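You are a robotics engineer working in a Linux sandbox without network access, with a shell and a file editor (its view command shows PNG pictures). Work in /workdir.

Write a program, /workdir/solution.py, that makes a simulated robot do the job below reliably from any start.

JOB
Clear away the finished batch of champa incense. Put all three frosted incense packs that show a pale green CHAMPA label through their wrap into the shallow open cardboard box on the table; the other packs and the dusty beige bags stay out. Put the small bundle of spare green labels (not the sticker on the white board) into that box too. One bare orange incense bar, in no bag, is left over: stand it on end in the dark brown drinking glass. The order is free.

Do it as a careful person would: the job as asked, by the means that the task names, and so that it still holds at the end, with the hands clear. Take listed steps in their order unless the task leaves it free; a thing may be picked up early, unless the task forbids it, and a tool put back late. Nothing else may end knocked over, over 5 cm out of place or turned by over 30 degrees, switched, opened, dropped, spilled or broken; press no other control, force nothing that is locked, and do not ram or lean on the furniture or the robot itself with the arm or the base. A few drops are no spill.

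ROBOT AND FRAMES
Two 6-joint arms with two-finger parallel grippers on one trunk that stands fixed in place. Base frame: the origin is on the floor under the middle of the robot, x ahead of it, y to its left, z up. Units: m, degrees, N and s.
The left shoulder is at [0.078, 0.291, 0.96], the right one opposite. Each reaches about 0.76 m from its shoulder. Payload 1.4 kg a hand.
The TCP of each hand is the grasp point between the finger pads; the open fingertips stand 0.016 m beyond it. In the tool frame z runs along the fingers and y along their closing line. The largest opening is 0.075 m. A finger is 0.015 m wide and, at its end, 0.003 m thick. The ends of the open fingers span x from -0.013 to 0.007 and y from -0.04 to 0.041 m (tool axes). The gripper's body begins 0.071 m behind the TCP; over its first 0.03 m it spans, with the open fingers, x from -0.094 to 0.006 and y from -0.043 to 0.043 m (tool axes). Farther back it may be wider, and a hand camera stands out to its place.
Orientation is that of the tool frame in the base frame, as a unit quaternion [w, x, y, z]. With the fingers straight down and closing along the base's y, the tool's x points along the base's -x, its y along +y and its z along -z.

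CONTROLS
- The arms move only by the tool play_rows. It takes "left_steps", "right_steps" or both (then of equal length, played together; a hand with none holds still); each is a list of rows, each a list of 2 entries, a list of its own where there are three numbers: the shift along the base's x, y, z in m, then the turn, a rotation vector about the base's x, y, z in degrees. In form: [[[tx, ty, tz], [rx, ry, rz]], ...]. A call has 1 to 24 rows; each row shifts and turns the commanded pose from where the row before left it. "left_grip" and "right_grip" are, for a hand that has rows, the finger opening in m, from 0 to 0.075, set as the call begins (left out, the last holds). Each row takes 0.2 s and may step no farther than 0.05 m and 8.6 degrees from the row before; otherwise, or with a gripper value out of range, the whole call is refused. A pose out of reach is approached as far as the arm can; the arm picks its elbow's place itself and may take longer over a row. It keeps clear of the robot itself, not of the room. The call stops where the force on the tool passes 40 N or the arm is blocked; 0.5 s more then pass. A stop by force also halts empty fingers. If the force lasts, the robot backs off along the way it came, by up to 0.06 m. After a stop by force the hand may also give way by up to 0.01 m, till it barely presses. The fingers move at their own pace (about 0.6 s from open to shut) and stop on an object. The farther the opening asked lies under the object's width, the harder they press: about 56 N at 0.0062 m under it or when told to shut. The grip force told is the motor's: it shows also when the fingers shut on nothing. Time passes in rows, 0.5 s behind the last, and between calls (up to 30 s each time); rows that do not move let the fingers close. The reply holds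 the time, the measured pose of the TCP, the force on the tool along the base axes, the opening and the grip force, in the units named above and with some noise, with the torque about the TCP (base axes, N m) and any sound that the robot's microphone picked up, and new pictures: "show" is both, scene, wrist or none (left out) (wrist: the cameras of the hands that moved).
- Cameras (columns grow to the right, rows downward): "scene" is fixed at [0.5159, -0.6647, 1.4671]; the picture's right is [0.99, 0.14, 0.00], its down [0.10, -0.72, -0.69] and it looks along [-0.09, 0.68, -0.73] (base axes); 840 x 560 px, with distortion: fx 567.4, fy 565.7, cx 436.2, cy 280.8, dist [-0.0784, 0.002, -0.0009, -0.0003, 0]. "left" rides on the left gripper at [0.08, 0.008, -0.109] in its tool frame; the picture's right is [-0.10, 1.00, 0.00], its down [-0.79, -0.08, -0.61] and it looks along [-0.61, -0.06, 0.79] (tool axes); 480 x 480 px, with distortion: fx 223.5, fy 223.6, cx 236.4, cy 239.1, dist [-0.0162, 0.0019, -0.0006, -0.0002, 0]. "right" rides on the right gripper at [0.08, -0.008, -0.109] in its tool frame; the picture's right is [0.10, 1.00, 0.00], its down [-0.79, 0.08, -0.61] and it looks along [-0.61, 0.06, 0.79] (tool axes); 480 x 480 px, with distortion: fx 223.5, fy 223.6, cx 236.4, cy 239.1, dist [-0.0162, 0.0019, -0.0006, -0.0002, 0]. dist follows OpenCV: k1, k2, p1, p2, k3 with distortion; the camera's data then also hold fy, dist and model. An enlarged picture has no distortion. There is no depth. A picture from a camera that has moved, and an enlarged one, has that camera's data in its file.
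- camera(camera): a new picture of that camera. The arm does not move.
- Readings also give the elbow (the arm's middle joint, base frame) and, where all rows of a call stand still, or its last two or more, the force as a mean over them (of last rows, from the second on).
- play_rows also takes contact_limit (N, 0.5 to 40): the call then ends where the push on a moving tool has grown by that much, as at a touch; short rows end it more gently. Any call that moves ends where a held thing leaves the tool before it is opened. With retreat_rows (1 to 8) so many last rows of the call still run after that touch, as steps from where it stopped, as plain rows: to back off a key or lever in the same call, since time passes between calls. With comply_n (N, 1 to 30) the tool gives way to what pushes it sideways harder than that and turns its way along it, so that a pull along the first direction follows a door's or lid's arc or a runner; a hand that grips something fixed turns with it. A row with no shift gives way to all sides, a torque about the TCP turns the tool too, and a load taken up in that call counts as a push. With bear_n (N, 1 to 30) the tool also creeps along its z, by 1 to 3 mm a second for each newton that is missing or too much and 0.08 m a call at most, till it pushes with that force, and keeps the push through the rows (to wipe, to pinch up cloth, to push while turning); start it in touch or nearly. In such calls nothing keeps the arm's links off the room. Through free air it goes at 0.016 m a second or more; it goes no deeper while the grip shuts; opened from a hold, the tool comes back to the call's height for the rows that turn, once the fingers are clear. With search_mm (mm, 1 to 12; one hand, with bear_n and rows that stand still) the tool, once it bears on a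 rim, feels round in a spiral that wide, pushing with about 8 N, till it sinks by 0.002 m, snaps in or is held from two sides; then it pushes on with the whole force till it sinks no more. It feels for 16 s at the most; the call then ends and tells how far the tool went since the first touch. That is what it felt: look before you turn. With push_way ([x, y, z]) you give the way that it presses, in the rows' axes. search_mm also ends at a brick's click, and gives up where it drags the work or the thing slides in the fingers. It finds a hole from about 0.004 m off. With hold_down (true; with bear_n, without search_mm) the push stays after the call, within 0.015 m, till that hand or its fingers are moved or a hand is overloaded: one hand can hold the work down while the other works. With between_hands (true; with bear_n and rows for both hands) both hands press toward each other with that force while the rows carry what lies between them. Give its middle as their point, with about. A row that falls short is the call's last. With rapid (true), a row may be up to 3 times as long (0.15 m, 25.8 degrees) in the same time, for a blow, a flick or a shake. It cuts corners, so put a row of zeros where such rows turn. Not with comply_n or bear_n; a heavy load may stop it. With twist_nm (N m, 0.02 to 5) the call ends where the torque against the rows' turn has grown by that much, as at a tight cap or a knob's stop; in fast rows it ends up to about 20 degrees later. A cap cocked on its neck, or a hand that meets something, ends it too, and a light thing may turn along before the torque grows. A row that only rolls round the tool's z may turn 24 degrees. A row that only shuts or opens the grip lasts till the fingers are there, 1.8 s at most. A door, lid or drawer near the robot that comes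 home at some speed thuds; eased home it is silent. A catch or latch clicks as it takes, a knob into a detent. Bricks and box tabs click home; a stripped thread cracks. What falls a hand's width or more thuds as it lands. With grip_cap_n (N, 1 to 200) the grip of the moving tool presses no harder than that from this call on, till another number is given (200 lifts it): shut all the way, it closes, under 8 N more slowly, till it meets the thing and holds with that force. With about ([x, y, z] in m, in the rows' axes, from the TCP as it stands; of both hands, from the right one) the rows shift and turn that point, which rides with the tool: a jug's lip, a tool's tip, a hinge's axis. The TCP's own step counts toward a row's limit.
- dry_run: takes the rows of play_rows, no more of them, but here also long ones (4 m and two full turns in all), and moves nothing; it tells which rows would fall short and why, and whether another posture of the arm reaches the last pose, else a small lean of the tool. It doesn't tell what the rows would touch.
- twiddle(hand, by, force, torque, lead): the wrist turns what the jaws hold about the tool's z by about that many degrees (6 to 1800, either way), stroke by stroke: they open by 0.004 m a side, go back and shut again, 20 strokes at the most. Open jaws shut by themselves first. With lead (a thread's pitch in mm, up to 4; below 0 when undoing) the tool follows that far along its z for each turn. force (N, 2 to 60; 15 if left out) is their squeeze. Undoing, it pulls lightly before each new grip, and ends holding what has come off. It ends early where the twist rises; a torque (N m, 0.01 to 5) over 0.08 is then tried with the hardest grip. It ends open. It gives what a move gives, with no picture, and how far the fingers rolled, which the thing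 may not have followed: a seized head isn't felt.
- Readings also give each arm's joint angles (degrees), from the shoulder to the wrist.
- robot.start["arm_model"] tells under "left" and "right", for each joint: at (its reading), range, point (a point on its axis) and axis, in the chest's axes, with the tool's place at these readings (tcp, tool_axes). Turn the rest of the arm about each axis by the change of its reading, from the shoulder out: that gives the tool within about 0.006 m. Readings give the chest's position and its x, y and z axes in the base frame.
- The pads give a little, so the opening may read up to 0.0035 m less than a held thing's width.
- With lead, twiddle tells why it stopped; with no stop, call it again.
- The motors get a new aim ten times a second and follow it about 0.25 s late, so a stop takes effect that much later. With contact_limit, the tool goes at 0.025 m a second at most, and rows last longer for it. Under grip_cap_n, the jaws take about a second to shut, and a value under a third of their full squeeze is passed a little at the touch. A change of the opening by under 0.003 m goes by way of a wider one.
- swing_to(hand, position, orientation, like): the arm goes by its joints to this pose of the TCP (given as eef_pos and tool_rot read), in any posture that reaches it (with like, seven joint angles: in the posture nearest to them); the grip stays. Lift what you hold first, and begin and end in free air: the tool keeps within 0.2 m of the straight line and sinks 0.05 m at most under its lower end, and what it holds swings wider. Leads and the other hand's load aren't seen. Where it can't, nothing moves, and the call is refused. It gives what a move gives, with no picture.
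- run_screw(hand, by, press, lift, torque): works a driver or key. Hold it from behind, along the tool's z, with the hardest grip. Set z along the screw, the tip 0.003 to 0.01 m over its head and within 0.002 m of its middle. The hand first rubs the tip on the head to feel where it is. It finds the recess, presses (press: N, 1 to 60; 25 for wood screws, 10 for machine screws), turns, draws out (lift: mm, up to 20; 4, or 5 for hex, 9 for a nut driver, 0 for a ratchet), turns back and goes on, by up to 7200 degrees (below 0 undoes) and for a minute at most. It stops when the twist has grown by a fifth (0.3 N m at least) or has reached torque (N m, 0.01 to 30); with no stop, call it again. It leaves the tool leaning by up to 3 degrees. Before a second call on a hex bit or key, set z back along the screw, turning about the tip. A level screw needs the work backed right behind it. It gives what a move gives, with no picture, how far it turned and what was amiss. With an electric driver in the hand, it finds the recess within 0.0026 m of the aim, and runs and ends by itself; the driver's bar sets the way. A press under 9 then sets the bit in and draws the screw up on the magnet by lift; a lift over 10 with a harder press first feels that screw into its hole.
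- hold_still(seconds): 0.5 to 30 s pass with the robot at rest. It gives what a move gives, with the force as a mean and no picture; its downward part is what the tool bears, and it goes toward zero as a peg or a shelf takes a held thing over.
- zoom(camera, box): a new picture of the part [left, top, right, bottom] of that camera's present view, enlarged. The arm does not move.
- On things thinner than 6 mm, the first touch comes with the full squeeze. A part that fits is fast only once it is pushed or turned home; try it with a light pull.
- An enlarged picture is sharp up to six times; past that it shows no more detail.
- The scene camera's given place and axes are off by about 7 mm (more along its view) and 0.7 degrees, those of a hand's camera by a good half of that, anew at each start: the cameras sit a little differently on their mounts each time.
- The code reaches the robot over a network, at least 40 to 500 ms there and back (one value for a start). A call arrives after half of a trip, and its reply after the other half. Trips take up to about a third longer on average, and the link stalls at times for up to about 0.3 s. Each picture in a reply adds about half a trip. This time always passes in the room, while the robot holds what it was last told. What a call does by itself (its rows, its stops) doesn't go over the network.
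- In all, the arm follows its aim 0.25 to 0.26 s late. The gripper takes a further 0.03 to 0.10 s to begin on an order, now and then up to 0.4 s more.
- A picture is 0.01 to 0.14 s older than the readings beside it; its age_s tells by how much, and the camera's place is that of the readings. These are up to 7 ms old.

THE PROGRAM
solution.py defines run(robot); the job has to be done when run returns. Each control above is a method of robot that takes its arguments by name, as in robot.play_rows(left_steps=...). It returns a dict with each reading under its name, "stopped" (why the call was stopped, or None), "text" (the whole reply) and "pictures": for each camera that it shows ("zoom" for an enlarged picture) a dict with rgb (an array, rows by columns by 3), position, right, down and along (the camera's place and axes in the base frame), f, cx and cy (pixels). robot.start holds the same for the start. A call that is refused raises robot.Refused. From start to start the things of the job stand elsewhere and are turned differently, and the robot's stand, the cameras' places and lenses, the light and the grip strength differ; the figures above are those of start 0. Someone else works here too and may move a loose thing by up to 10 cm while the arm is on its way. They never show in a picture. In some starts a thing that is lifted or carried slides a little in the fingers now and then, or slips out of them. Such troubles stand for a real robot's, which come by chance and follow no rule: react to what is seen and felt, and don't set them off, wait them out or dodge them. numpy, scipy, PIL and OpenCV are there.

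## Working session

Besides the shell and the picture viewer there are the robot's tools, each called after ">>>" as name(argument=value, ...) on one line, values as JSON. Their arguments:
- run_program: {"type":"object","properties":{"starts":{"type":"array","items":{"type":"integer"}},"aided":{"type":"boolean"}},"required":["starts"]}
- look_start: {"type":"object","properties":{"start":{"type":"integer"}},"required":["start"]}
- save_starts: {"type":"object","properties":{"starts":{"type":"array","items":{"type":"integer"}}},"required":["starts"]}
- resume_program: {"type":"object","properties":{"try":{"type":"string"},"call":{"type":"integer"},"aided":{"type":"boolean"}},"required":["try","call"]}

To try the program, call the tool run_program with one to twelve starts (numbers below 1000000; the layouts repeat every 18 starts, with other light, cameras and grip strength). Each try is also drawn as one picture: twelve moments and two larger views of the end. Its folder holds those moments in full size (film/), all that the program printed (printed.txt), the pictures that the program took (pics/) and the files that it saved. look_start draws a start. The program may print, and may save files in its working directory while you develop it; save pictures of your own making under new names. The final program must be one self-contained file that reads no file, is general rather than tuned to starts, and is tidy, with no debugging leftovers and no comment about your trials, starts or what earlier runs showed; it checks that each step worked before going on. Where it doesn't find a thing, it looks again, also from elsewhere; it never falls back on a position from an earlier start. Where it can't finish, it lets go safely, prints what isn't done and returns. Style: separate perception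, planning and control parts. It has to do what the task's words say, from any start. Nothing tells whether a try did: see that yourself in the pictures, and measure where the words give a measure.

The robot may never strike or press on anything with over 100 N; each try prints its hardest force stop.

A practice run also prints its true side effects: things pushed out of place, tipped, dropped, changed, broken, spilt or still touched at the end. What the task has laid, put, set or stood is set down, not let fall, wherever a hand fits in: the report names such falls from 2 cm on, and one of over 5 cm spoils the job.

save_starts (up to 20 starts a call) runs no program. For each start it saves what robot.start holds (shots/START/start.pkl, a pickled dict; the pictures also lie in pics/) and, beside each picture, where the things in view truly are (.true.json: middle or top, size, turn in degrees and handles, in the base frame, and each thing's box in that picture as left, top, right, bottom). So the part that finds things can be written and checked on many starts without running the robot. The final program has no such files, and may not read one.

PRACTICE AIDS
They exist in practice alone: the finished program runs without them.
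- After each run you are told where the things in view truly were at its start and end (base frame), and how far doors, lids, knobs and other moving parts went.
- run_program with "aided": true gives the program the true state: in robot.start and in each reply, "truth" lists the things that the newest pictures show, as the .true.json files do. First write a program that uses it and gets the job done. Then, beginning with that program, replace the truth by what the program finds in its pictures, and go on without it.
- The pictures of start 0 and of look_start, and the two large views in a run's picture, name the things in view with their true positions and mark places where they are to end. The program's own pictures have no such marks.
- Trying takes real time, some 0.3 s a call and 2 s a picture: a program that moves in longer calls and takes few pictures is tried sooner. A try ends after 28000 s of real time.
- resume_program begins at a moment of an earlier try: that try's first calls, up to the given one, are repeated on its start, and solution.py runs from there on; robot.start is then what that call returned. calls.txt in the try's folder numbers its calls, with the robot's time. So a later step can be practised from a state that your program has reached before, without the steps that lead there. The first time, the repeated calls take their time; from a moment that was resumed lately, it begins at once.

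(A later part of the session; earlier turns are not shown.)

```bash
cd /workdir; cat src/30_things.py
```

```text
# ======================================================================================
# Perception: finding the things
# ======================================================================================

@dataclass(frozen=True, eq=False)
class Thing:
    """A block or an upright round thing on a level surface; `heading` is that of its length."""
    kind: str
    centre: np.ndarray
    heading: float
    size: tuple                              # length, width, height
    score: float = 1.0
    foot: float = TABLE_Z

    @property
    def axes(self):
        return np.array([unit(self.heading), unit(self.heading + np.pi / 2)])

    def local(self, places):
        return (np.asarray(places)[..., :2] - self.centre) @ self.axes.T

    def outside(self, places):
        """How far places lie outside its outline (below zero: inside)."""
        if self.kind in ROUND:
            return np.linalg.norm(self.local(places), axis=-1) - self.size[0] / 2
        excess = np.abs(self.local(places)) - np.array(self.size[:2]) / 2
        return np.linalg.norm(np.maximum(excess, 0), axis=-1) + np.minimum(excess.max(-1), 0)

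    def spine(self, count=9):
        return self.centre + np.outer(np.linspace(-0.5, 0.5, count) * self.size[0], self.axes[0])

    def corners(self):
        signs = np.array([(1, 1), (1, -1), (-1, -1), (-1, 1)])
        return self.centre + signs * np.array(self.size[:2]) / 2 @ self.axes


SIZES = {"pack": (0.183, 0.038, 0.014), "bar": (0.17, 0.014, 0.011), "bundle": (0.048, 0.034, 0.011),
         "box": (0.26, 0.22, 0.07), "glass": (0.075, 0.075, 0.125), "bowl": (0.094, 0.094, 0.041)}
ROUND = ("glass", "bowl")
BOX_WALL = 0.005
BOX_FLOOR = TABLE_Z + 0.004
GLASS_FLOOR = TABLE_Z + 0.004


class Strips:
    """Means of a feature over rectangles that lie at a fixed offset from every cell of a raster."""

    def __init__(self, features, seen, source, grid, reach):
        corner = source.cell(grid.place((0, 0)))
        self.warp = np.c_[(source.axes @ grid.axes.T)[::-1, ::-1], corner[::-1]]
        self.features, self.grid, self.pad = features, grid, int(reach / grid.step) + 2
        self.shape = tuple(n - 2 * self.pad for n in grid.shape)
        self.turned = {"seen": (self._turn(seen) > 0.99).astype(np.float32)}
        self.means = {}

    def mean(self, name, along, across):
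        """NaN where less than half of the rectangle is seen."""
        (i, rows), (j, columns) = (self._span(*sorted(limits)) for limits in (along, across))
        if (name, rows, columns) not in self.means:
            if name not in self.turned:
                self.turned[name] = self._turn(self.features[name]) * self.turned["seen"]
            share, total = (cv2.blur(self.turned[n], (columns, rows), anchor=(0, 0)) for n in ("seen", name))
            self.means[name, rows, columns] = total / np.where(share > 0.5, share, np.float32("nan"))
        return self.means[name, rows, columns][i:i + self.shape[0], j:j + self.shape[1]]

    def _turn(self, values):
        return cv2.warpAffine(values.astype(np.float32), self.warp, self.grid.shape[::-1],
                              flags=cv2.INTER_LINEAR | cv2.WARP_INVERSE_MAP)

    def _span(self, low, high):
        count = int(round((high - low) / self.grid.step + 1e-6)) + 1
        return self.pad + int(round((low + high) / 2 / self.grid.step - (count - 1) / 2)), count


def colour_features(rgb, seen, step):
    """Brightness without glints, three hues, and the dark lines that seams and outlines make."""
    logs = log_colour(rgb)
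    red, green, blue = np.moveaxis(logs, -1, 0)

    def disc(diameter):
        return cv2.getStructuringElement(cv2.MORPH_ELLIPSE, (max(3, int(diameter / step) | 1),) * 2)

    light = logs.mean(2)
    calm = cv2.morphologyEx(light, cv2.MORPH_OPEN, disc(0.005))
    seam = np.clip(cv2.dilate(np.where(seen, calm, 0), disc(0.007)) - light - 0.03, 0, 0.12) / 0.12
    ridge = cv2.morphologyEx(light, cv2.MORPH_TOPHAT, disc(0.012))
    rim = np.tanh(ridge / 0.15) * np.clip((red - blue) / 0.45, 0, 1)
    return {"light": light, "calm": calm, "green": green - red, "warm": red - blue,
            "orange": red + 1.5 * (red - blue), "seam": seam, "rim": rim}


def average(parts, default):
    return np.mean([np.nan_to_num(part, nan=default) for part in parts], 0)


def pieces(half, count):
    limits = np.linspace(-half, half, count + 1)
    return list(zip(limits, limits[1:]))


def bar_score(strips, size):
    """An orange strip, set off from both sides all along and from beyond its ends."""
    half, core = size[0] / 2, (-0.005, 0.005)
    parts = []
    for along in pieces(half - 0.004, 4):
        beside = np.fmax(*(strips.mean("orange", along, (s * 0.011, s * 0.016)) for s in (-1, 1)))
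        parts.append(np.tanh(strips.mean("orange", along, core) - beside))
    ends = [np.tanh(0.6 * (strips.mean("orange", (s * (half - 0.012), s * half), core)
                           - strips.mean("orange", (s * (half + 0.001), s * (half + 0.013)), core)))
            for s in (-1, 1)]
    hue = np.clip(strips.mean("warm", (-half, half), core) / 0.5, 0, 1)
    return hue * (0.7 * average(parts, 0.4) + 0.3 * average(ends, 0.2))


def bundle_score(strips, size):
    """A patch that is greener and brighter than what lies on each of its four sides."""
    along, across = (-size[0] / 2, size[0] / 2), (-size[1] / 2, size[1] / 2)
    sides = [((s * (along[1] + 0.001), s * (along[1] + 0.009)), across) for s in (-1, 1)]
    sides += [(along, (s * (across[1] + 0.001), s * (across[1] + 0.009))) for s in (-1, 1)]

    def tone(*where):
        return (2.0 * strips.mean("green", *where) + 0.25 * strips.mean("light", *where)
                - 0.3 * strips.mean("warm", *where))

    inside = tone(along, across)
    contrasts = np.array([np.nan_to_num(np.tanh(inside - tone(*side)), nan=0.2) for side in sides])
    return (0.4 * contrasts.mean(0) + 0.6 * contrasts.min(0)
            + np.clip(strips.mean("green", along, across), -0.3, 0.15))


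def box_score(strips, size):
    """A thin light line of cardboard all round."""
    parts = []
    for axis, sign in itertools.product((0, 1), (-1, 1)):
        middle = size[axis] / 2 - 0.002
        for piece in pieces(size[1 - axis] / 2 - 0.01, 3):
            def line(offset):
                band = (sign * (middle + offset),) * 2
                return strips.mean("rim", *((band, piece) if axis == 0 else (piece, band)))

            parts.append(np.fmax(line(-0.001), line(0.001)) - np.fmin(line(-0.008), line(0.008)))
    return average(parts, 0.25)


def label_contrast(strips, size):
    """How much greener a pack's greenest label-sized part is than the parts next to that."""
    across = (0.004 - size[1] / 2, size[1] / 2 - 0.004)
    best = np.full(strips.shape, -1, np.float32)
    for middle in np.arange(-0.048, 0.049, 0.008):
        label = np.fmin(*(strips.mean("green", (middle - 0.02, middle + 0.02), (0, a)) for a in across))
        rest = np.fmax(*(strips.mean("green", (middle + s * 0.028, middle + s * 0.044), across) for s in (-1, 1)))
        best = np.fmax(best, label - rest)
    return best


def wrap_score(strips, size):
    """A light, colourless strip with a seam or an outline along both sides and a step at its ends."""
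    half, side = size[0] / 2, size[1] / 2
    core = (0.006 - side, side - 0.006)
    lines = [strips.mean("seam", along, (s * side,) * 2) for along in pieces(half - 0.01, 2) for s in (-1, 1)]
    ends = [np.tanh((strips.mean("calm", (s * (half - 0.012), s * (half - 0.001)), core)
                     - strips.mean("calm", (s * half, s * (half + 0.01)), core)) / 0.4) for s in (-1, 1)]
    rough = strips.mean("seam", (0.01 - half, half - 0.01), (0.004 - side, side - 0.004))
    tinted = np.clip(strips.mean("warm", (-half, half), core) - 0.25, 0, 1)
    return 0.6 * average(lines, 0.3) + 0.4 * average(ends, 0.2) - 0.8 * rough - 2 * tinted


def pack_score(strips, size):
    return wrap_score(strips, size) + np.clip(label_contrast(strips, size) / 0.05, 0, 1) - 1


@dataclass(frozen=True)
class Model:
    """How a kind of thing is looked for."""
    score: callable
    level: float                             # the height above its foot at which its outline is true
    coarse_step: float
    coarse_turn: float
    least: float                             # the least score that counts as found
    widths: tuple = ()


MODELS = {"bar": Model(bar_score, 0.0055, 0.003, 4 * DEG, 0.45),
          "bundle": Model(bundle_score, 0.007, 0.003, 15 * DEG, 0.3),
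          "box": Model(box_score, 0.07, 0.003, 2 * DEG, 0.4),
          "pack": Model(pack_score, 0.009, 0.002, 3 * DEG, 0.3, (0.034, 0.037, 0.04, 0.043))}


def scan(view, kind, centre, span, step, headings, widths, foot, keep=1):
    """The best poses of a thing whose middle lies within `span` (x, y) round `centre`."""
    model, (length, _, height) = MODELS[kind], SIZES[kind]
    reach = length / 2 + 0.016
    source = Grid(centre, np.array(span) + 2 * np.hypot(reach, max(widths) / 2 + 0.016), step)
    rgb, seen = view.ortho(source, foot + model.level)
    features = colour_features(rgb, seen, step)
    found = []
    for heading in headings:
        turned = np.abs([unit(heading), unit(heading + np.pi / 2)]) @ span
        grid = Grid(centre, turned + 2 * (reach + 3 * step), step, heading)
        strips = Strips(features, seen, source, grid, reach)
        for width in widths:
            scores = np.nan_to_num(model.score(strips, (length, width)), nan=-1)
            peaks = np.argwhere((scores == cv2.dilate(scores, np.ones((7, 7)))) & (scores > 0.15))
            for peak in sorted(map(tuple, peaks), key=lambda p: -scores[p])[:2 * keep]:
                place = grid.place(refine_peak(scores, peak) + strips.pad)
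                if (np.abs(place - centre) <= np.array(span) / 2).all():
                    found.append(Thing(kind, place, wrap(heading, np.pi), (length, width, height),
                                       float(scores[peak]), foot))
    return distinct(found)[:keep]


def distinct(things):
    """The best-scoring things that do not lie on one another, best first."""
    kept = []
    for thing in sorted(things, key=lambda t: -t.score):
        if all((other.outside(thing.spine()) < 0.3 * thing.size[1]).mean() < 0.3 for other in kept):
            kept.append(thing)
    return kept


def refit(view, thing, shift=0.012, swing=4 * DEG):
    """The thing's exact pose near where it is believed to be, or None if it is not there."""
    model = MODELS[thing.kind]
    fine_turn = model.coarse_turn / 4
    swing = max(swing, model.coarse_turn)
    step = 0.0015 if thing.kind == "box" else 0.001
    best = scan(view, thing.kind, thing.centre, (2 * shift, 2 * shift), step,
                thing.heading + np.arange(-swing, swing + 1e-6, fine_turn),
                model.widths or thing.size[1:2], thing.foot)
    return best[0] if best and best[0].score > model.least else None


def search(view, kind, area, keep):
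    """Rough poses of the likeliest things of a kind anywhere in an area."""
    model, (x0, x1, y0, y1) = MODELS[kind], area
    return scan(view, kind, np.array([x0 + x1, y0 + y1]) / 2, (x1 - x0, y1 - y0), model.coarse_step,
                np.arange(0, np.pi, model.coarse_turn), SIZES[kind][1:2], TABLE_Z, keep)


def ring_scores(view, kind, grid):
    """For each cell, how well the edges round it follow the rim of a round thing standing there."""
    diameter, _, height = SIZES[kind]
    rgb, seen = view.ortho(grid, TABLE_Z + height)
    logs = cv2.GaussianBlur(log_colour(rgb), (0, 0), 0.7)
    planes = np.dstack([logs.mean(2), 1.5 * (logs[..., 0] - logs[..., 2]), 1.5 * (logs[..., 1] - logs[..., 0])])
    slope = np.gradient(planes, grid.step, axis=0) + 1j * np.gradient(planes, grid.step, axis=1)
    seen = cv2.erode(seen.astype(np.uint8), np.ones((5, 5)))
    edges = seen * (slope ** 2).sum(2) / ((np.abs(slope) ** 2).sum(2) + 20.0 ** 2)
    span = np.arange(-int(diameter / grid.step), int(diameter / grid.step) + 1) * grid.step
    offsets = span[:, None] + 1j * span
    ring = np.clip((0.003 - np.abs(np.abs(offsets) - diameter / 2 + 0.0012)) / grid.step + 0.5, 0, 1)
    kernel = ring / ring.sum() * np.exp(2j * np.angle(offsets))

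    def gathered(values, weights):
        return cv2.filter2D(values.astype(np.float32), -1, weights.astype(np.float32), borderType=cv2.BORDER_CONSTANT)

    fit = gathered(edges.real, kernel.real) + gathered(edges.imag, kernel.imag)
    return fit / np.maximum(gathered(seen, np.abs(kernel)), 0.7)


def ring_kind(view, ring):
    """A thick light band is a roll of tape and a speckled inside the bowl; both count as bowls."""
    radii, headings = ring.size[0] / 2 + np.arange(-0.032, 0.014, 0.001), np.arange(0, 2 * np.pi, 0.04)
    places = ring.centre + radii[:, None, None] * unit(headings)
    rgb, seen = view.sample(at_height(places, TABLE_Z + ring.size[2]))
    inside, whole = seen & (radii < radii[21])[:, None], seen[22:].all(0)
    if inside.sum() < 200 or whole.sum() < 30:
        return "bowl"
    logs = log_colour(rgb)
    light, warm = logs.mean(2), logs[..., 0] - logs[..., 2]
    band = np.percentile(ndimage.uniform_filter1d(light, 3, axis=0)[22:44, whole].max(0), 25)
    speckle = np.percentile(np.abs(warm - blur_seen(warm, seen, 5))[inside], 85)
    return "bowl" if band - np.median(light[inside]) > 0.53 or speckle > 0.078 else "glass"


def find_rings(view, kind, area, least):
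    """Rims at the height and of the size of a kind of round thing, best first."""
    grid = Grid.over(np.array(area) + [-0.05, 0.05, -0.05, 0.05], 0.0015)
    scores = ring_scores(view, kind, grid)
    peaks = np.argwhere((scores == cv2.dilate(scores, np.ones((61, 61)))) & (scores > least))
    rings = [Thing(kind, grid.place(refine_peak(scores, peak)), 0.0, SIZES[kind], float(scores[peak]))
             for peak in map(tuple, peaks)]
    return sorted((ring for ring in rings if within(ring.centre, area)), key=lambda ring: -ring.score)


def find_round(view, kind, area):
    return [ring for ring in find_rings(view, kind, area, 0.52) if ring_kind(view, ring) == kind]


def within(place, area):
    return area[0] <= place[0] <= area[1] and area[2] <= place[1] <= area[3]


def around(place, reach):
    return place[0] - reach, place[0] + reach, place[1] - reach, place[1] + reach


def find_box(view, area):
    """The box, sought round the largest light patch of cardboard colour."""
    grid = Grid.over(area, 0.005)
    rgb, seen = view.ortho(grid, TABLE_Z + SIZES["box"][2])
    logs = log_colour(rgb)
    cardboard = seen * (logs[..., 0] - logs[..., 2] > 0.5) * rgb[..., 0]
    middle = cv2.GaussianBlur(cardboard, (0, 0), 0.07 / grid.step, borderType=cv2.BORDER_CONSTANT)
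    rough = search(view, "box", around(grid.place(np.unravel_index(middle.argmax(), grid.shape)), 0.11), 1)
    return refit(view, rough[0]) if rough else None


def find_best(view, kind, area, apart=()):
    """The likeliest bar or bundle in an area that is not a part of one of the things `apart`."""
    rough = [t for t in search(view, kind, area, 6) if t.score > 0.7 * MODELS[kind].least
             and all(other.outside(t.centre) > 0 for other in apart)]
    found = [t for t in (refit(view, t) for t in rough[:2]) if t]
    return max(found, key=lambda t: t.score, default=None)


def bar_contrast(view, feet, tops, shares):
    """How well an orange bar from each foot to its top stands out, along these shares of it."""
    origin = view.pose()[0]
    across = np.cross(tops - feet, feet - origin)
    across /= np.linalg.norm(across, axis=1, keepdims=True)
    spine = feet[:, None] + shares[:, None] * (tops - feet)[:, None]
    offsets = np.array([-0.0135, -0.004, 0.0, 0.004, 0.0135])
    points = spine[:, :, None] + offsets[:, None] * across[:, None, None]
    rgb, _ = view.sample(points.reshape(len(feet), -1, 3), 0.001 / view.pixel_size(feet[0]))
    logs = log_colour(rgb).reshape(len(feet), len(shares), len(offsets), 3)
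    looks = np.stack([logs[..., 0], 2 * (logs[..., 0] - logs[..., 2])], -1)
    core = looks[:, :, 1:4]
    own = np.median(core[:, shares > 0], axis=(1, 2))[:, None, None]
    unlike = np.tanh(np.linalg.norm(looks - own, axis=-1) / 0.35)
    sides = unlike[:, shares > 0][..., [0, 4]].mean((1, 2)) - 1.5 * unlike[:, shares > 0, 1:4].mean((1, 2))
    end = unlike[:, shares < 0, 1:4].mean((1, 2)) if (shares < 0).any() else sides
    return np.clip(own[:, 0, 0, 1] / 1.2, 0, 1) * (0.6 * sides + 0.4 * end)


def find_bar_foot(view, foot, top):
    """How far across the line of sight a hanging bar's foot lies from where it is expected."""
    across = np.linalg.svd((foot - view.pose()[0])[None])[2][1:]
    steps = np.arange(-0.036, 0.037, 0.0015)
    shifts = np.array(list(itertools.product(steps, steps))) @ across
    shares = np.r_[np.linspace(-0.11, -0.06, 4), np.linspace(0.03, 0.15, 6), np.linspace(0.2, 0.6, 8)]
    scores = bar_contrast(view, foot + shifts, top + 0.7 * shifts, shares)
    scores -= 0.05 * (np.linalg.norm(shifts, axis=1) / 0.03) ** 2
    return shifts[scores.argmax()], float(scores.max())


def bar_in_glass(view, glass):
    """How well a bar that stands or leans in the glass shows round the height of the rim."""
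    places = np.array(list(itertools.product(np.arange(-0.036, 0.037, 0.003), repeat=2)))
    places = places[np.linalg.norm(places, axis=1) < 0.036]
    feet = np.vstack([at_height(glass.centre - share * places, GLASS_FLOOR) for share in (-0.5, 0, 0.5)])
    ways = np.tile(at_height(glass.centre + places, TABLE_Z + glass.size[2]), (3, 1)) - feet
    tops = feet + SIZES["bar"][0] * ways / np.linalg.norm(ways, axis=1, keepdims=True)
    return float(bar_contrast(view, feet, tops, np.linspace(0.72, 0.97, 10)).max())


def covers_box_floor(view, box, thing):
    """The share of a thing's expected outline, as far as the walls show it, that is not cardboard."""
    grid = Grid(thing.centre, np.array(thing.size[:2]) + 0.02, 0.002, thing.heading)
    z = thing.foot + thing.size[2]
    rgb, seen = view.ortho(grid, z)
    origin = view.pose()[0]
    at_rim = grid.places() + (origin[:2] - grid.places()) * (TABLE_Z + box.size[2] - z) / (origin[2] - z)
    seen &= box.outside(at_rim) < -0.008
    logs = log_colour(rgb[seen])
    return float(np.mean(logs[:, 0] - logs[:, 2] < 0.45)) if seen.mean() > 0.2 else None


def pack_freshness(view, pack):
    """Green of a pack's label less the beige of its wrap: high for CHAMPA, low for the dusty bags."""
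    grid = Grid(pack.centre, (pack.size[0] - 0.03, 0.02), 0.002, pack.heading)
    rgb, seen = view.ortho(grid, pack.foot + pack.size[2])
    if seen.mean() < 0.5:
        return -1.0
    red, green, blue = log_colour(rgb[seen]).T
    return float(np.percentile(green - red, 88) - np.median(red - blue))


def find_table_edge(views):
    """The x of the table's near edge: the long line across that all views agree on."""
    grid = Grid.over((0.15, 0.44, -0.45, 0.45), 0.002)
    lines = 0
    for view in views:
        rgb, seen = view.ortho(grid, TABLE_Z)
        logs = cv2.blur(log_colour(rgb), (9, 1))
        planes = np.dstack([logs.mean(2), 4 * (logs[..., 1] - logs[..., 0])])
        steps = np.tanh(np.linalg.norm(planes[4:] - planes[:-4], axis=2) / 0.25) * (seen[4:] & seen[:-4])
        steps -= ndimage.median_filter(steps, (15, 1))
        rows, columns = np.indices(steps.shape)
        slanted = [ndimage.map_coordinates(steps, [rows + slope * (columns - grid.middle[1]), columns], order=1)
                   for slope in np.linspace(-0.03, 0.03, 13)]
        lines = lines + np.mean(slanted, 2).max(0)
    edges = grid.place(np.c_[np.arange(len(lines)) + 2, np.zeros(len(lines))])[:, 0]
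    return float(edges[np.argmax(lines * (edges > STAND_EDGE + 0.025))])


def block_points(thing, margin=0.0):
    """The corners of a block, or points round the top and foot of a round thing."""
    if thing.kind in ROUND:
        outline = thing.centre + (thing.size[0] / 2 + margin) * unit(np.arange(16) * np.pi / 8)
    else:
        outline = replace(thing, size=tuple(np.array(thing.size) + 2 * margin)).corners()
    return np.vstack([at_height(outline, thing.foot), at_height(outline, thing.foot + thing.size[2])])


class Clutter:
    """Where unnamed things lie on the table.

    The table is dark and the things on it are light, but so is its sheen.  Sheen moves with the
    viewpoint, so a place is bare if any view shows it dark, and stays so while it looks the same.
    """

    def __init__(self, edge):
        self.grid = Grid.over(WORK_AREA, 0.002)
        self.on_table = self.grid.places()[..., 0] > edge
        self.taken = self.on_table.copy()
        self.last_light = np.full(self.grid.shape, np.nan)
        self.named = np.zeros(self.grid.shape, bool)

    def update(self, scene_view, other_views, things):
        light, dark, seen = self._look(scene_view, things)
        change = light - self.last_light
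        change -= np.nanmedian(change[seen & self.on_table]) if np.isfinite(change[seen]).any() else 0
        arrived = ndimage.binary_opening(seen & ~dark & (change > 0.3), iterations=2)
        named = np.any([t.outside(self.grid.places()) < 0.007 for t in things] + [~self.on_table], 0)
        self.taken = (self.taken | arrived) & ~dark & ~self.named & ~named
        self.last_light, self.named = np.where(seen, light, self.last_light), named
        self.clear(other_views, things)

    def clear(self, views, things):
        for view in views:
            self.taken &= ~self._look(view, things)[1]
        self.taken = ndimage.binary_opening(self.taken, iterations=2)

    def _look(self, view, things):
        rgb, seen = view.ortho(self.grid, TABLE_Z + 0.007)
        origin = view.pose()[0]
        for thing in things:
            if thing.size[2] > 0.03:
                points = block_points(thing, 0.004)
                stretch = (origin[2] - TABLE_Z) / np.maximum(origin[2] - points[:, 2:], 0.02)
                shadow = self.grid.cell(origin + (points - origin) * stretch)[:, ::-1].astype(np.int32)
                seen &= cv2.fillConvexPoly(np.ones(seen.shape, np.uint8), cv2.convexHull(shadow), 0) > 0
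        logs = log_colour(rgb)
        light = logs.mean(2)
        if (seen & self.on_table).sum() < 1000:
            return light, np.zeros_like(seen), np.zeros_like(seen)
        low, high = np.percentile(light[seen & self.on_table], (20, 97))
        tinted = logs[..., 0] - logs[..., 2] > 0.55
        return light, seen & (light < low + np.where(tinted, 0.25, 0.6) * (high - low)), seen
```

```bash
cd /workdir; cat src/40_planning.py; cat dev/log.py dev/short.py
```

```text
# ======================================================================================
# Planning: clearances, grasps, goals and routes
# ======================================================================================

@dataclass(frozen=True)
class Action:
    """A push, or a carry to the thing's goal ("put") or to a handier place ("shift").

    Poses are (position, axes).  `grasp` is the tool's pose in the frame of the thing, whose
    origin is the middle of its underside; `goal` is that frame's pose at the end.
    """
    kind: str
    thing: Thing
    hand: str
    grasp: tuple
    width: float                             # of the thing between the fingers
    opening: float
    goal: tuple
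    cost: float


JOINT_LIMITS = np.array([(-100, 110), (-50, 105), (36, 155), (-82, 83), (20, 160), (-112, 112)]).T * DEG
JOINT_COMFORT = np.array([(-70, 80), (-30, 85), (52, 130), (-68, 72), (45, 135), (-90, 90)]).T * DEG
POSTS = ((0.0, 0.0, 0.06), (0.06, 0.3, 0.07), (0.06, -0.3, 0.07))      # the trunk and the arms' feet
HOVER = {"table": 0.07, "box": 0.10, "glass": 0.175}                   # heights of the straight moves
RELEASE_SLACK = 0.005
PUSH_OPENING = 0.008
WORST_COST = 14.0


def frame(thing):
    return at_height(thing.centre, thing.foot), turn(thing.heading * UP)


def compose(outer, inner):
    """A pose given in the frame of another one, in the base frame."""
    return outer[0] + (outer[1] @ inner[0][..., None])[..., 0], outer[1] @ inner[1]


def raised(pose, height):
    return pose[0] + np.asarray(height)[..., None] * UP, pose[1]


def pick_out(poses, index):
    return poses[0][index], poses[1][index]


def table_of(*values):
    """Every combination of the values, as one array for each."""
    return np.array(list(itertools.product(*values)), float).T


def outline(size):
    """Points round and along the underside of a block, in its own frame."""
    along = np.linspace(-0.5, 0.5, int(size[0] / 0.02) + 2) * size[0]
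    return np.array([(x, y, 0.0) for x in along for y in (-size[1] / 2, 0, size[1] / 2)])


def hand_shape():
    """Spheres on a shut hand: x, y, z, radius, and the side of the finger that each rides on."""
    spheres = []
    for side, z in itertools.product((-1, 1), (0.016, 0.008, 0.0, -0.01, -0.02, -0.04, -0.055)):
        low, high, thickness = (np.interp(-z, -FINGER_SECTIONS[:, 0], FINGER_SECTIONS[:, k]) for k in (1, 2, 3))
        for x in np.linspace(low, high, int((high - low) / 0.03) + 2):
            spheres += [(x, side * y, z, 0.0, side) for y in ((0.0, thickness) if z >= 0 else (thickness,))]
    spheres += [(x, y, -0.085, 0.012, 0) for x in (-0.086, -0.058, -0.03, -0.002) for y in (-0.04, 0, 0.04)]
    spheres += [(-0.044, 0, -0.12, 0.035, 0), (-0.044, 0, -0.166, 0.07, 0), (-0.044, 0, -0.24, 0.055, 0),
                (0.03, 0, -0.122, 0.014, 0), (0.058, 0, -0.122, 0.014, 0), (*HAND_CAMERA, 0.024, 0)]
    return np.array(spheres)


HAND_SHAPE = hand_shape()


def hand_points(pose, opening):
    local = HAND_SHAPE[:, :3] + np.asarray(opening)[..., None, None] / 2 * HAND_SHAPE[:, 4:] * [0, 1, 0]
    return pose[0][..., None, :] + local @ np.swapaxes(pose[1], -1, -2)


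def held_points(action):
    """The outline of a held thing in the tool frame."""
    return (outline(action.thing.size) - action.grasp[0]) @ action.grasp[1]


def joint_cost(joints):
    """Nothing in comfort, one for each joint at its limit, and no end beyond it or out of reach."""
    strain = np.maximum(((joints[..., None, :] - JOINT_COMFORT) / (JOINT_LIMITS - JOINT_COMFORT)).max(-2), 0)
    return np.where((strain <= 1).all(-1), (strain ** 2).sum(-1), np.inf)


class Room:
    """The things on the table as layers: each a raster of distances, a height and a wanted gap."""

    GRID = Grid.over((-0.08, 0.9, -0.6, 0.6), 0.002)
    FLAT, CLUTTER, BOWLS, BOX, GLASS, POSTS, BOXED, TABLE = range(8)
    WANTED = np.array([0.007, 0.007, 0.025, 0.025, 0.045, 0.03, 0.02, 0.025], np.float32)
    COSTLY = np.array([0.001, 0.001, 0.011, 0.013, 0.025, 0.015, 0.008, 0.011], np.float32)
    MOST = np.array([5, 4] + [np.inf] * 6, np.float32)

    def __init__(self, scene, without=None):
        places = self.GRID.places()
        flat = [thing for thing in scene.loose if thing is not without]

        def nearest(things):
            return np.min([thing.outside(places) for thing in things if thing] + [np.ones(self.GRID.shape)], 0)

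        def top(things, least):
            return max([thing.foot + thing.size[2] for thing in things if thing] + [TABLE_Z + least])

        cells = np.moveaxis(scene.clutter.grid.cell(places), -1, 0)
        taken = ndimage.map_coordinates(scene.clutter.taken, cells, order=0)
        clutter = (ndimage.distance_transform_edt(~taken) - ndimage.distance_transform_edt(taken)) * self.GRID.step
        posts = np.min([np.linalg.norm(places - post[:2], axis=-1) - post[2] for post in POSTS], 0)
        layers = [(nearest(flat), top(flat, 0.014)), (clutter, TABLE_Z + 0.022),
                  (nearest(scene.bowls), top(scene.bowls, 0) + 0.002),
                  (np.abs(nearest([scene.box]) + BOX_WALL / 2) - BOX_WALL / 2, top([scene.box], 0)),
                  (nearest([scene.glass]) - 0.012 * scene.bar_stands, top([scene.glass], 0.175 * scene.bar_stands)),
                  (posts, SHOULDER[2] + 0.04), (nearest(scene.boxed), top(scene.boxed, 0)),
                  (-np.ones(self.GRID.shape), TABLE_Z)]
        self.distances = np.dstack([distance for distance, _ in layers]).astype(np.float32)
        self.tops = np.array([height for _, height in layers], np.float32)

    def gaps(self, points):
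        """The distance of each point from each layer."""
        cells = np.clip(np.rint(self.GRID.cell(points)).astype(int), 0, np.array(self.GRID.shape) - 1)
        beside = self.distances[cells[..., 0], cells[..., 1]]
        above = points[..., 2:].astype(np.float32) - self.tops
        return np.where((beside > 0) & (above > 0), np.hypot(beside, above), np.maximum(beside, above))

    def price(self, gaps):
        """The cost of the least gaps to the layers: nothing where wanted, one where costly."""
        lack = np.maximum(self.WANTED - gaps, 0) / (self.WANTED - self.COSTLY)
        return np.minimum(lack ** 3, self.MOST).sum(-1)

    def hand_gaps(self, pose, opening, touching):
        """A hand's least gaps; if `touching`, its fingers may meet the table and what is boxed."""
        gaps = self.gaps(hand_points(pose, opening)) - HAND_SHAPE[:, 3:4].astype(np.float32)
        if touching:
            gaps[..., HAND_SHAPE[:, 4] != 0, self.BOXED:] = 1
        return gaps.min(-2)

    def hidden(self, places, viewpoint):
        """The share of places on the table that the box or the glass hides from a viewpoint."""
        points = at_height(places, TABLE_Z + 0.01)[..., None, :]
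        rays = (viewpoint - points) / (viewpoint[2] - points[..., 2:])
        gaps = self.gaps(points + rays * np.arange(0, 0.115, 0.005)[:, None])
        return (gaps[..., [self.BOX, self.GLASS]].min((-1, -2)) < 0.003).mean(-1)


def finger_poses(places, heading, pitch, roll=0.0):
    """Tool poses whose fingertips stand on the table at the places of a thing's frame."""
    axes = tool_axes(heading, pitch, roll)
    tips = np.array([(x, 0, z) for z, *ends, _ in FINGER_SECTIONS[:2] for x in ends])
    position = at_height(places, 0) - axes @ [-0.002, 0, 0.009]
    position[:, 2] = -(axes[:, 2] @ tips.T).min(1)
    return position, axes


@dataclass(frozen=True)
class Grasps:
    """Ways to pinch a thing: the tool's poses in its frame, the widths pinched, and their costs."""
    poses: tuple
    widths: np.ndarray
    costs: np.ndarray

    # For each kind the distances from its middle with their costs, and degrees of (skew, side lean).
    OFFSETS = {"pack": {0.0: 0.0, 0.012: 0.1, 0.024: 0.4, 0.034: 1.0}, "bundle": {0.0: 0.0, 0.007: 0.5},
               "bar": {0.0: 0.0, 0.03: 0.05, 0.058: 0.1, 0.064: 0.3, 0.07: 1.0}}
    SLANTS = {"pack": ((0, 7),), "bundle": ((9, 0), (18, 0)), "bar": ((0, 11), (0, 20))}

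    @classmethod
    def of(cls, thing, plain=False):
        offsets = cls.OFFSETS[thing.kind]
        slants = [(0, 0)] + [(s * a, s * b) for a, b in cls.SLANTS[thing.kind] for s in (-1, 1) if not plain]
        offset, quarter, pitch, slant = table_of(
            sorted({*offsets, *(-o for o in offsets)}), range(0, 4, 1 if thing.kind == "bundle" else 2),
            np.arange(-21, 52, 3 if thing.kind == "bundle" and not plain else 6), range(len(slants)))
        skew, roll = np.array(slants)[slant.astype(int)].T * DEG
        heading = quarter * np.pi / 2
        costs = np.array([offsets[abs(o)] for o in offset]) + (pitch / 55) ** 2 + (skew / 0.3) ** 2 + np.abs(roll)
        widths = np.where(quarter % 2, *thing.size[:2]) + 0.016 * np.abs(skew)
        return cls(finger_poses(offset[:, None] * unit(heading), heading + skew, pitch * DEG, roll), widths, costs)

    def some(self, index):
        return Grasps(pick_out(self.poses, index), self.widths[index], self.costs[index])


def level_poses(places, headings, foot):
    return at_height(places, foot), turn(headings[:, None] * UP)


def outlines(poses, size):
    return poses[0][:, None] + outline(size) @ np.swapaxes(poses[1], -1, -2)


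def box_goals(scene, room, thing):
    """Poses in the box and their costs: clear of the walls, and beside the others if it can be."""
    box, long = scene.box, thing.kind == "pack"
    along, across, angle = table_of(np.linspace(-1, 1, 3) * (0.014 if long else 0.06),
                                    np.linspace(-1, 1, 7) * 0.046, np.arange(0, 360, 10 if long else 15) * DEG)
    poses = level_poses(box.centre + np.c_[along, across] @ box.axes, box.heading + angle, BOX_FLOOR)
    points = outlines(poses, thing.size)
    walls = np.where(np.arange(8) == room.BOX, -box.outside(points).max(1, keepdims=True) - BOX_WALL, 1)
    lane = 0.046 if len(scene.boxed) < 2 else 0.0
    cost = room.price(walls) + long * (np.abs(wrap(angle, np.pi)) + 12 * np.abs(np.abs(across) - lane))
    crowded = np.zeros(len(cost))
    for other in scene.boxed:
        gap = other.outside(points).min(1)
        crowded = np.maximum(crowded, np.clip((0.012 - gap) / 0.012, 0, 1))
        poses[0][:, 2] = np.maximum(poses[0][:, 2], (gap < 0.002) * (other.foot + other.size[2]))
    cost += 0.8 * crowded + 20 * (poses[0][:, 2] - BOX_FLOOR)
    keep = np.argsort(cost)[:300]
    return pick_out(poses, keep), cost[keep]


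def glass_goals(scene, bar):
    """Poses of the bar on end in the glass, better where the hand does not hide it."""
    heading, end, lean = table_of(np.arange(0, 360, 8) * DEG, (-1, 1), np.array([-4, 0, 4, 8]) * DEG)
    ahead = at_height(unit(heading), 0)
    up = np.cos(lean)[:, None] * UP + np.sin(lean)[:, None] * ahead
    back = np.sin(lean)[:, None] * UP - np.cos(lean)[:, None] * ahead
    length = end[:, None] * up
    foot = at_height(scene.glass.centre, GLASS_FLOOR) - 0.04 * lean[:, None] * ahead
    middle = foot + bar.size[0] / 2 * up - bar.size[2] / 2 * back
    sight = scene.viewpoint[:2] - scene.glass.centre
    behind = np.clip(-unit(heading) @ sight / np.linalg.norm(sight) - 0.5, 0, 0.35) / 0.35
    return (middle, np.stack([length, np.cross(back, length), back], -1)), (lean / 0.14) ** 2 + behind


def rests_safely(scene, centres, ends):
    """Whether a thing with these middles and outlines is well on the table and off the robot."""
    return (centres[..., 0] > scene.edge + 0.035) & (ends[..., 0].min(-1) > STAND_EDGE + 0.005)


def table_goals(scene, room, thing, count=360):
    """Free places on the table, in the scene camera's sight, where a thing may be laid down."""
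    random = np.random.default_rng(0)
    places = random.uniform((scene.edge + 0.04, -0.35), (0.62, 0.36), (12000, 2))
    poses = level_poses(places, random.uniform(0, 2 * np.pi, len(places)), TABLE_Z)
    points = outlines(poses, thing.size)
    gaps = room.gaps(points).min(1) - 0.014
    gaps[:, room.BOXED:] = 1
    overhang = np.maximum(scene.edge + 0.01 - points[..., 0].min(1), 0)
    cost = room.price(gaps) + (overhang / 0.05) ** 2
    free = (cost < 1.5) & rests_safely(scene, places, points) & (scene.box.outside(places) > 0)
    keep = np.flatnonzero(free)[:count]
    return pick_out(poses, keep), cost[keep] + 2 * room.hidden(points[keep, ::4], scene.viewpoint)


class Planner:
    """Chooses the next action; `offsets` tell for each arm how its joints differ from their readings."""

    ORDER = {"bar": 0.0, "pack": 2.5, "bundle": 6.0}
    DETOUR = 1.2

    def __init__(self, scene, offsets, failures):
        self.scene, self.offsets, self.failures = scene, offsets, failures
        self.random = np.random.default_rng(sum(failures.values()))

    def next_action(self):
        options = [action for thing in self.scene.loose for action in self._options(thing)
                   if action.cost < WORST_COST]
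        return min(options, default=None, key=lambda a: (
            a.cost + self.ORDER[a.thing.kind] + self.failures[a.thing.kind] * self.random.random()))

    def new_goal(self, action):
        """Where to go with a thing that is already held, after the table has changed."""
        room = Room(self.scene, action.thing)
        held = Grasps(pick_out(action.grasp, None), np.array([action.width]), np.zeros(1))
        choices = []
        for kind, (goals, cost, hover) in (("put", self._final_goals(room, action.thing)),
                                           ("shift", self._table_goals(room, action.thing))):
            cost = cost + self._laying(room, action.hand, goals, held, hover)[:, 0] + 4 * (kind == "shift")
            if len(cost):
                choices.append(replace(action, kind=kind, goal=pick_out(goals, cost.argmin()), cost=cost.min()))
        return min(choices, key=lambda a: a.cost)

    def _options(self, thing):
        room, plain = Room(self.scene, thing), Grasps.of(thing, plain=True)
        picks = {hand: self._good_picks(room, hand, thing) for hand in HANDS}

        def carries(kind, goals, goal_costs, hover):
            for hand, (grasps, openings) in picks.items():
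                costs = self._laying(room, hand, goals, grasps, hover) + goal_costs[:, None]
                if np.isfinite(costs).any():
                    goal, grasp = np.unravel_index(costs.argmin(), costs.shape)
                    yield Action(kind, thing, hand, pick_out(grasps.poses, grasp), float(grasps.widths[grasp]),
                                 float(openings[grasp]), pick_out(goals, goal), float(costs.min()))

        goals, goal_costs, hover = self._final_goals(room, thing)
        options = list(carries("put", goals, goal_costs, hover))
        puts = {hand: (self._laying(room, hand, goals, plain, hover) + goal_costs[:, None]).min(0) for hand in HANDS}
        least = min(costs.min() for costs in puts.values())
        if any(action.cost < least + self.DETOUR for action in options):
            return options
        spots, spot_costs, hover = self._table_goals(room, thing)
        onward = np.min([(self._laying(room, hand, spots, replace(plain, costs=puts[hand]), hover)).min(1)
                         for hand in HANDS], 0)
        options += carries("shift", spots, spot_costs + onward + self.DETOUR, hover)
        if thing.kind == "pack":
            options += self._pushes(room, thing, least + 2 * self.DETOUR)
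        return options

    def _final_goals(self, room, thing):
        if thing.kind == "bar":
            return (*glass_goals(self.scene, thing), HOVER["glass"])
        return (*box_goals(self.scene, room, thing), HOVER["box"])

    def _table_goals(self, room, thing):
        return (*table_goals(self.scene, room, thing), HOVER["table"])

    def _standing(self, room, hand, poses, opening, hover):
        """The cost of coming straight down into each of the tool poses."""
        cost = np.maximum(*(joint_cost(arm_joints(hand, *raised(poses, height)) - self.offsets[hand])
                            for height in (0.0, hover)))
        opening = np.broadcast_to(opening, cost.shape)
        reached = np.argwhere(np.isfinite(cost))
        for first in range(0, len(reached), 1000):
            some = tuple(reached[first:first + 1000].T)
            cost[some] += room.price(room.hand_gaps(pick_out(poses, some), opening[some], touching=True))
        return cost

    def _picking(self, room, hand, thing, grasps):
        """For each grasp its cost where the thing lies, and the opening to come down with."""
        poses = compose(frame(thing), grasps.poses)
        openings = np.minimum(grasps.widths + 2 * np.array([[0.016], [0.011], [0.008], [0.005]]), MAX_OPENING)
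        costs = np.array([self._standing(room, hand, poses, opening, HOVER["table"]) for opening in openings])
        upper_tip = (openings + grasps.widths) / 2 * poses[1][:, 2, 1]
        costs += grasps.costs + (0.01 / (openings - grasps.widths)) ** 3 + (upper_tip / 0.005) ** 2
        return costs.min(0), openings[costs.argmin(0), np.arange(len(grasps.widths))]

    def _good_picks(self, room, hand, thing):
        """The grasps worth a closer look, with their openings; after failures the choice is shaken up."""
        grasps = Grasps.of(thing)
        costs, openings = self._picking(room, hand, thing, grasps)
        costs += 0.4 * self.failures[thing.kind] * self.random.random(len(costs))
        good = np.argsort(costs)[:min(250, (costs < min(costs.min() + 2.5, WORST_COST)).sum())]
        return replace(grasps, costs=costs).some(good), openings[good]

    def _laying(self, room, hand, goals, grasps, hover):
        """The cost of each goal (rows) with each grasp (columns)."""
        poses = compose(pick_out(goals, np.s_[:, None]), grasps.poses)
        return self._standing(room, hand, poses, grasps.widths + 2 * RELEASE_SLACK, hover) + grasps.costs

    def _pushes(self, room, pack, onward):
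        """Ways to slide a pack lengthwise out from between its neighbours."""
        whole, plain = Room(self.scene), Grasps.of(pack, plain=True)
        touching = sum(other is not pack and other.outside(pack.spine()).min() < pack.size[1] / 2 + 0.012
                       for other in self.scene.loose)
        options = []
        for way, distance in itertools.product((-1, 1), (0.08, 0.1, 0.12, 0.14)):
            moved = replace(pack, centre=pack.centre + way * distance * pack.axes[0])
            if not rests_safely(self.scene, moved.centre, moved.corners()):
                continue
            swept = replace(moved, size=(pack.size[0], pack.size[1] - 0.026, 0))
            lane = room.gaps(outlines(pick_out(frame(swept), None), swept.size)[0]).min(0)
            lane[room.BOXED:] = 1
            later = min(self._picking(room, hand, moved, plain)[0].min() for hand in HANDS)
            shared = onward + room.price(lane) + later + 3 * distance - 0.5 * touching
            gap, quarter, pitch = table_of((0.018, 0.026), (0, 2), np.arange(0, 41, 5))
            fingers = finger_poses(np.outer(pack.size[0] / 2 + gap, (-way, 0)), quarter * np.pi / 2, pitch * DEG)
            start = compose(frame(pack), fingers)
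            travel = way * (distance + gap - 0.004)[:, None] * at_height(pack.axes[0], 0)
            for hand in HANDS:
                cost = shared + (pitch / 55) ** 2 + np.max([self._standing(
                    whole if share == 0 else room, hand, (start[0] + share * travel, start[1]), PUSH_OPENING,
                    HOVER["table"]) for share in (0, 0.33, 0.67, 1)], 0)
                best = cost.argmin()
                end = replace(pack, centre=pack.centre + travel[best, :2])
                options.append(Action("push", pack, hand, pick_out(fingers, best), 0.0, PUSH_OPENING,
                                      frame(end), float(cost[best])))
        return options


def straight(hand, first, second, count=12):
    """The joint angles along a straight line from one tool pose to another."""
    shares = np.linspace(0, 1, count + 1)[:, None]
    return arm_joints(hand, first[0] + shares * (second[0] - first[0]),
                      turn(shares * turn_between(first[1], second[1])) @ first[1])


def find_route(room, hand, start, goal, offsets, opening, held=None):
    """A short path of joint angles that keeps the hand, and what it holds, well clear of things."""
    random = np.random.default_rng(0)
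    shares = np.linspace(0, 1, 40)[:, None]
    bezier = np.hstack([(1 - shares) ** 3, 3 * shares * (1 - shares) ** 2, 3 * shares ** 2 * (1 - shares), shares ** 3])
    margin = 0.018 * np.minimum(1, 8 * np.minimum(shares, 1 - shares))
    best = between(start, goal, 4)
    for spread in (16 * DEG, 10 * DEG, 5 * DEG, 3 * DEG):
        noise = random.normal(0, spread, (80, 4, 6)) * random.random((80, 1, 1))
        noise += random.normal(0, spread, (80, 4, 1)) * [0, -1, 0, 1, 0, 0]
        noise[0] = noise[:, 0] = noise[:, 3] = 0
        paths = bezier @ (best + noise)
        position, axes = arm_pose(hand, paths)
        gaps = room.hand_gaps((position, axes), opening, touching=False)
        if held is not None:
            gaps = np.minimum(gaps, room.gaps(position[..., None, :] + held @ np.swapaxes(axes, -1, -2)).min(-2))
        gaps[..., :room.BOWLS] -= 0.012
        risk = room.price(gaps - margin) + np.minimum(joint_cost(paths - offsets), 20)
        length = np.linalg.norm(np.diff(paths, axis=1), axis=-1).sum(1)
        best = best + noise[np.argmin(4 * risk.mean(1) + 0.5 * risk.max(1) + 0.5 * length)]
    return bezier @ best


import pickle as _pk, time as _tm, traceback as _tb, sys as _sys
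np.set_printoptions(precision=0, suppress=True, linewidth=200)
_F = open('trace.txt', 'w')
def _say(*a): print(*a, file=_F, flush=True)
def _lean(r): return {**r, 'pictures': {c: {k: v for k, v in p.items() if k != 'rgb'} for c, p in r.get('pictures', {}).items()}}
class _Rec:
    def __init__(s, r):
        s.r = r; s.start = r.start; s.Refused = r.Refused; s.n = 0; s.f = open('log.pkl', 'wb'); _pk.dump(('start', {}, _lean(r.start)), s.f); s.t0 = _tm.time(); s.truth = r.start.get('truth'); s.last = r.start
    def __getattr__(s, name):
        def call(**k):
            t = _tm.time(); rep = getattr(s.r, name)(**k); s.n += 1; _pk.dump((name, k, _lean(rep)), s.f); s.f.flush()
            if name == 'play_rows':
                s.last = rep; h = 'left' if 'left_steps' in k else 'right'
                _say(f'   #{s.n} {h} rows {len(k[h+"_steps"])} wall {_tm.time()-t:.0f}/{_tm.time()-s.t0:.0f} t {rep["clock"]} p', np.array(rep[h+'_eef_pos'])*1000, 'F', np.array(rep[h+'_force']), 'w', rep[h+'_grip_width'], rep['stopped'] or '')
            return rep
        return call
def _th(t): return 'None' if t is None else f'{t.kind} {t.centre*1000} {np.degrees(t.heading):.0f} s{t.score:.2f}'
def _spy(owner, name, show):
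    f = getattr(owner, name) if owner else globals()[name]
    def g(*a, **k):
        r = f(*a, **k); _say(name, show(r, *a)); return r
    setattr(owner, name, g) if owner else globals().__setitem__(name, g)
def _act(a):
    if a is None: return 'None'
    p, R = compose(frame(a.thing), a.grasp); q, S = compose(a.goal, a.grasp)
    return f"==== {a.kind} {_th(a.thing)} {a.hand} pitch {np.degrees(np.arcsin(-R[2,0])):.0f} at {p*1000} open {a.opening*1000:.0f} to {q*1000} cost {a.cost:.1f}"
_spy(Planner, 'next_action', lambda r, *a: _act(r))
_spy(Planner, 'new_goal', lambda r, *a: _act(r))
_spy(Eyes, 'survey', lambda r, e, *a: ' | '.join(map(_th, e.scene.things())))
_spy(Eyes, 'calibrate', lambda r, e, *a: f'edge {e.scene.edge:.3f} ' + str([np.degrees(e.rigs[h].error).round(1).tolist() for h in HANDS]))
_spy(Registration, 'locate', lambda r, s, sc, v: f'n {r} shift {(arm_pose(v.camera, v.joints+v.rig.error+v.own_error)[0]-arm_pose(v.camera, v.joints+v.rig.error)[0])*1000} own {np.degrees(v.own_error).round(1).tolist()}')
_spy(Eyes, 'confirm', lambda r, e, t, vs: _th(r) + ' | wrist: ' + _th(refit(vs[0], t)))
_spy(Eyes, 'find_holders', lambda r, e, vs: f'{r} {_th(e.scene.box)} {_th(e.scene.glass)}')
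_spy(Body, 'touch_down', lambda r, b, h, p, *a: f'height {r[0]*1000:.1f} off {(b.pose(h)[0]-p[0])*1000}')
_spy(None, 'find_bar_foot', lambda r, v, f, t: f'{r[0]*1000} s{r[1]:.2f} expected foot {f*1000} top {t*1000}')
_spy(None, 'bar_in_glass', lambda r, *a: f'{r:.2f}')
_spy(None, 'covers_box_floor', lambda r, *a: r)
_run = run
def run(robot):
    try: _run(_Rec(robot))
    except Exception: _say(_tb.format_exc()); print(_tb.format_exc()[-400:])
Job.MOST_FAILURES = 3
Job.MOST_ACTIONS = 11
```

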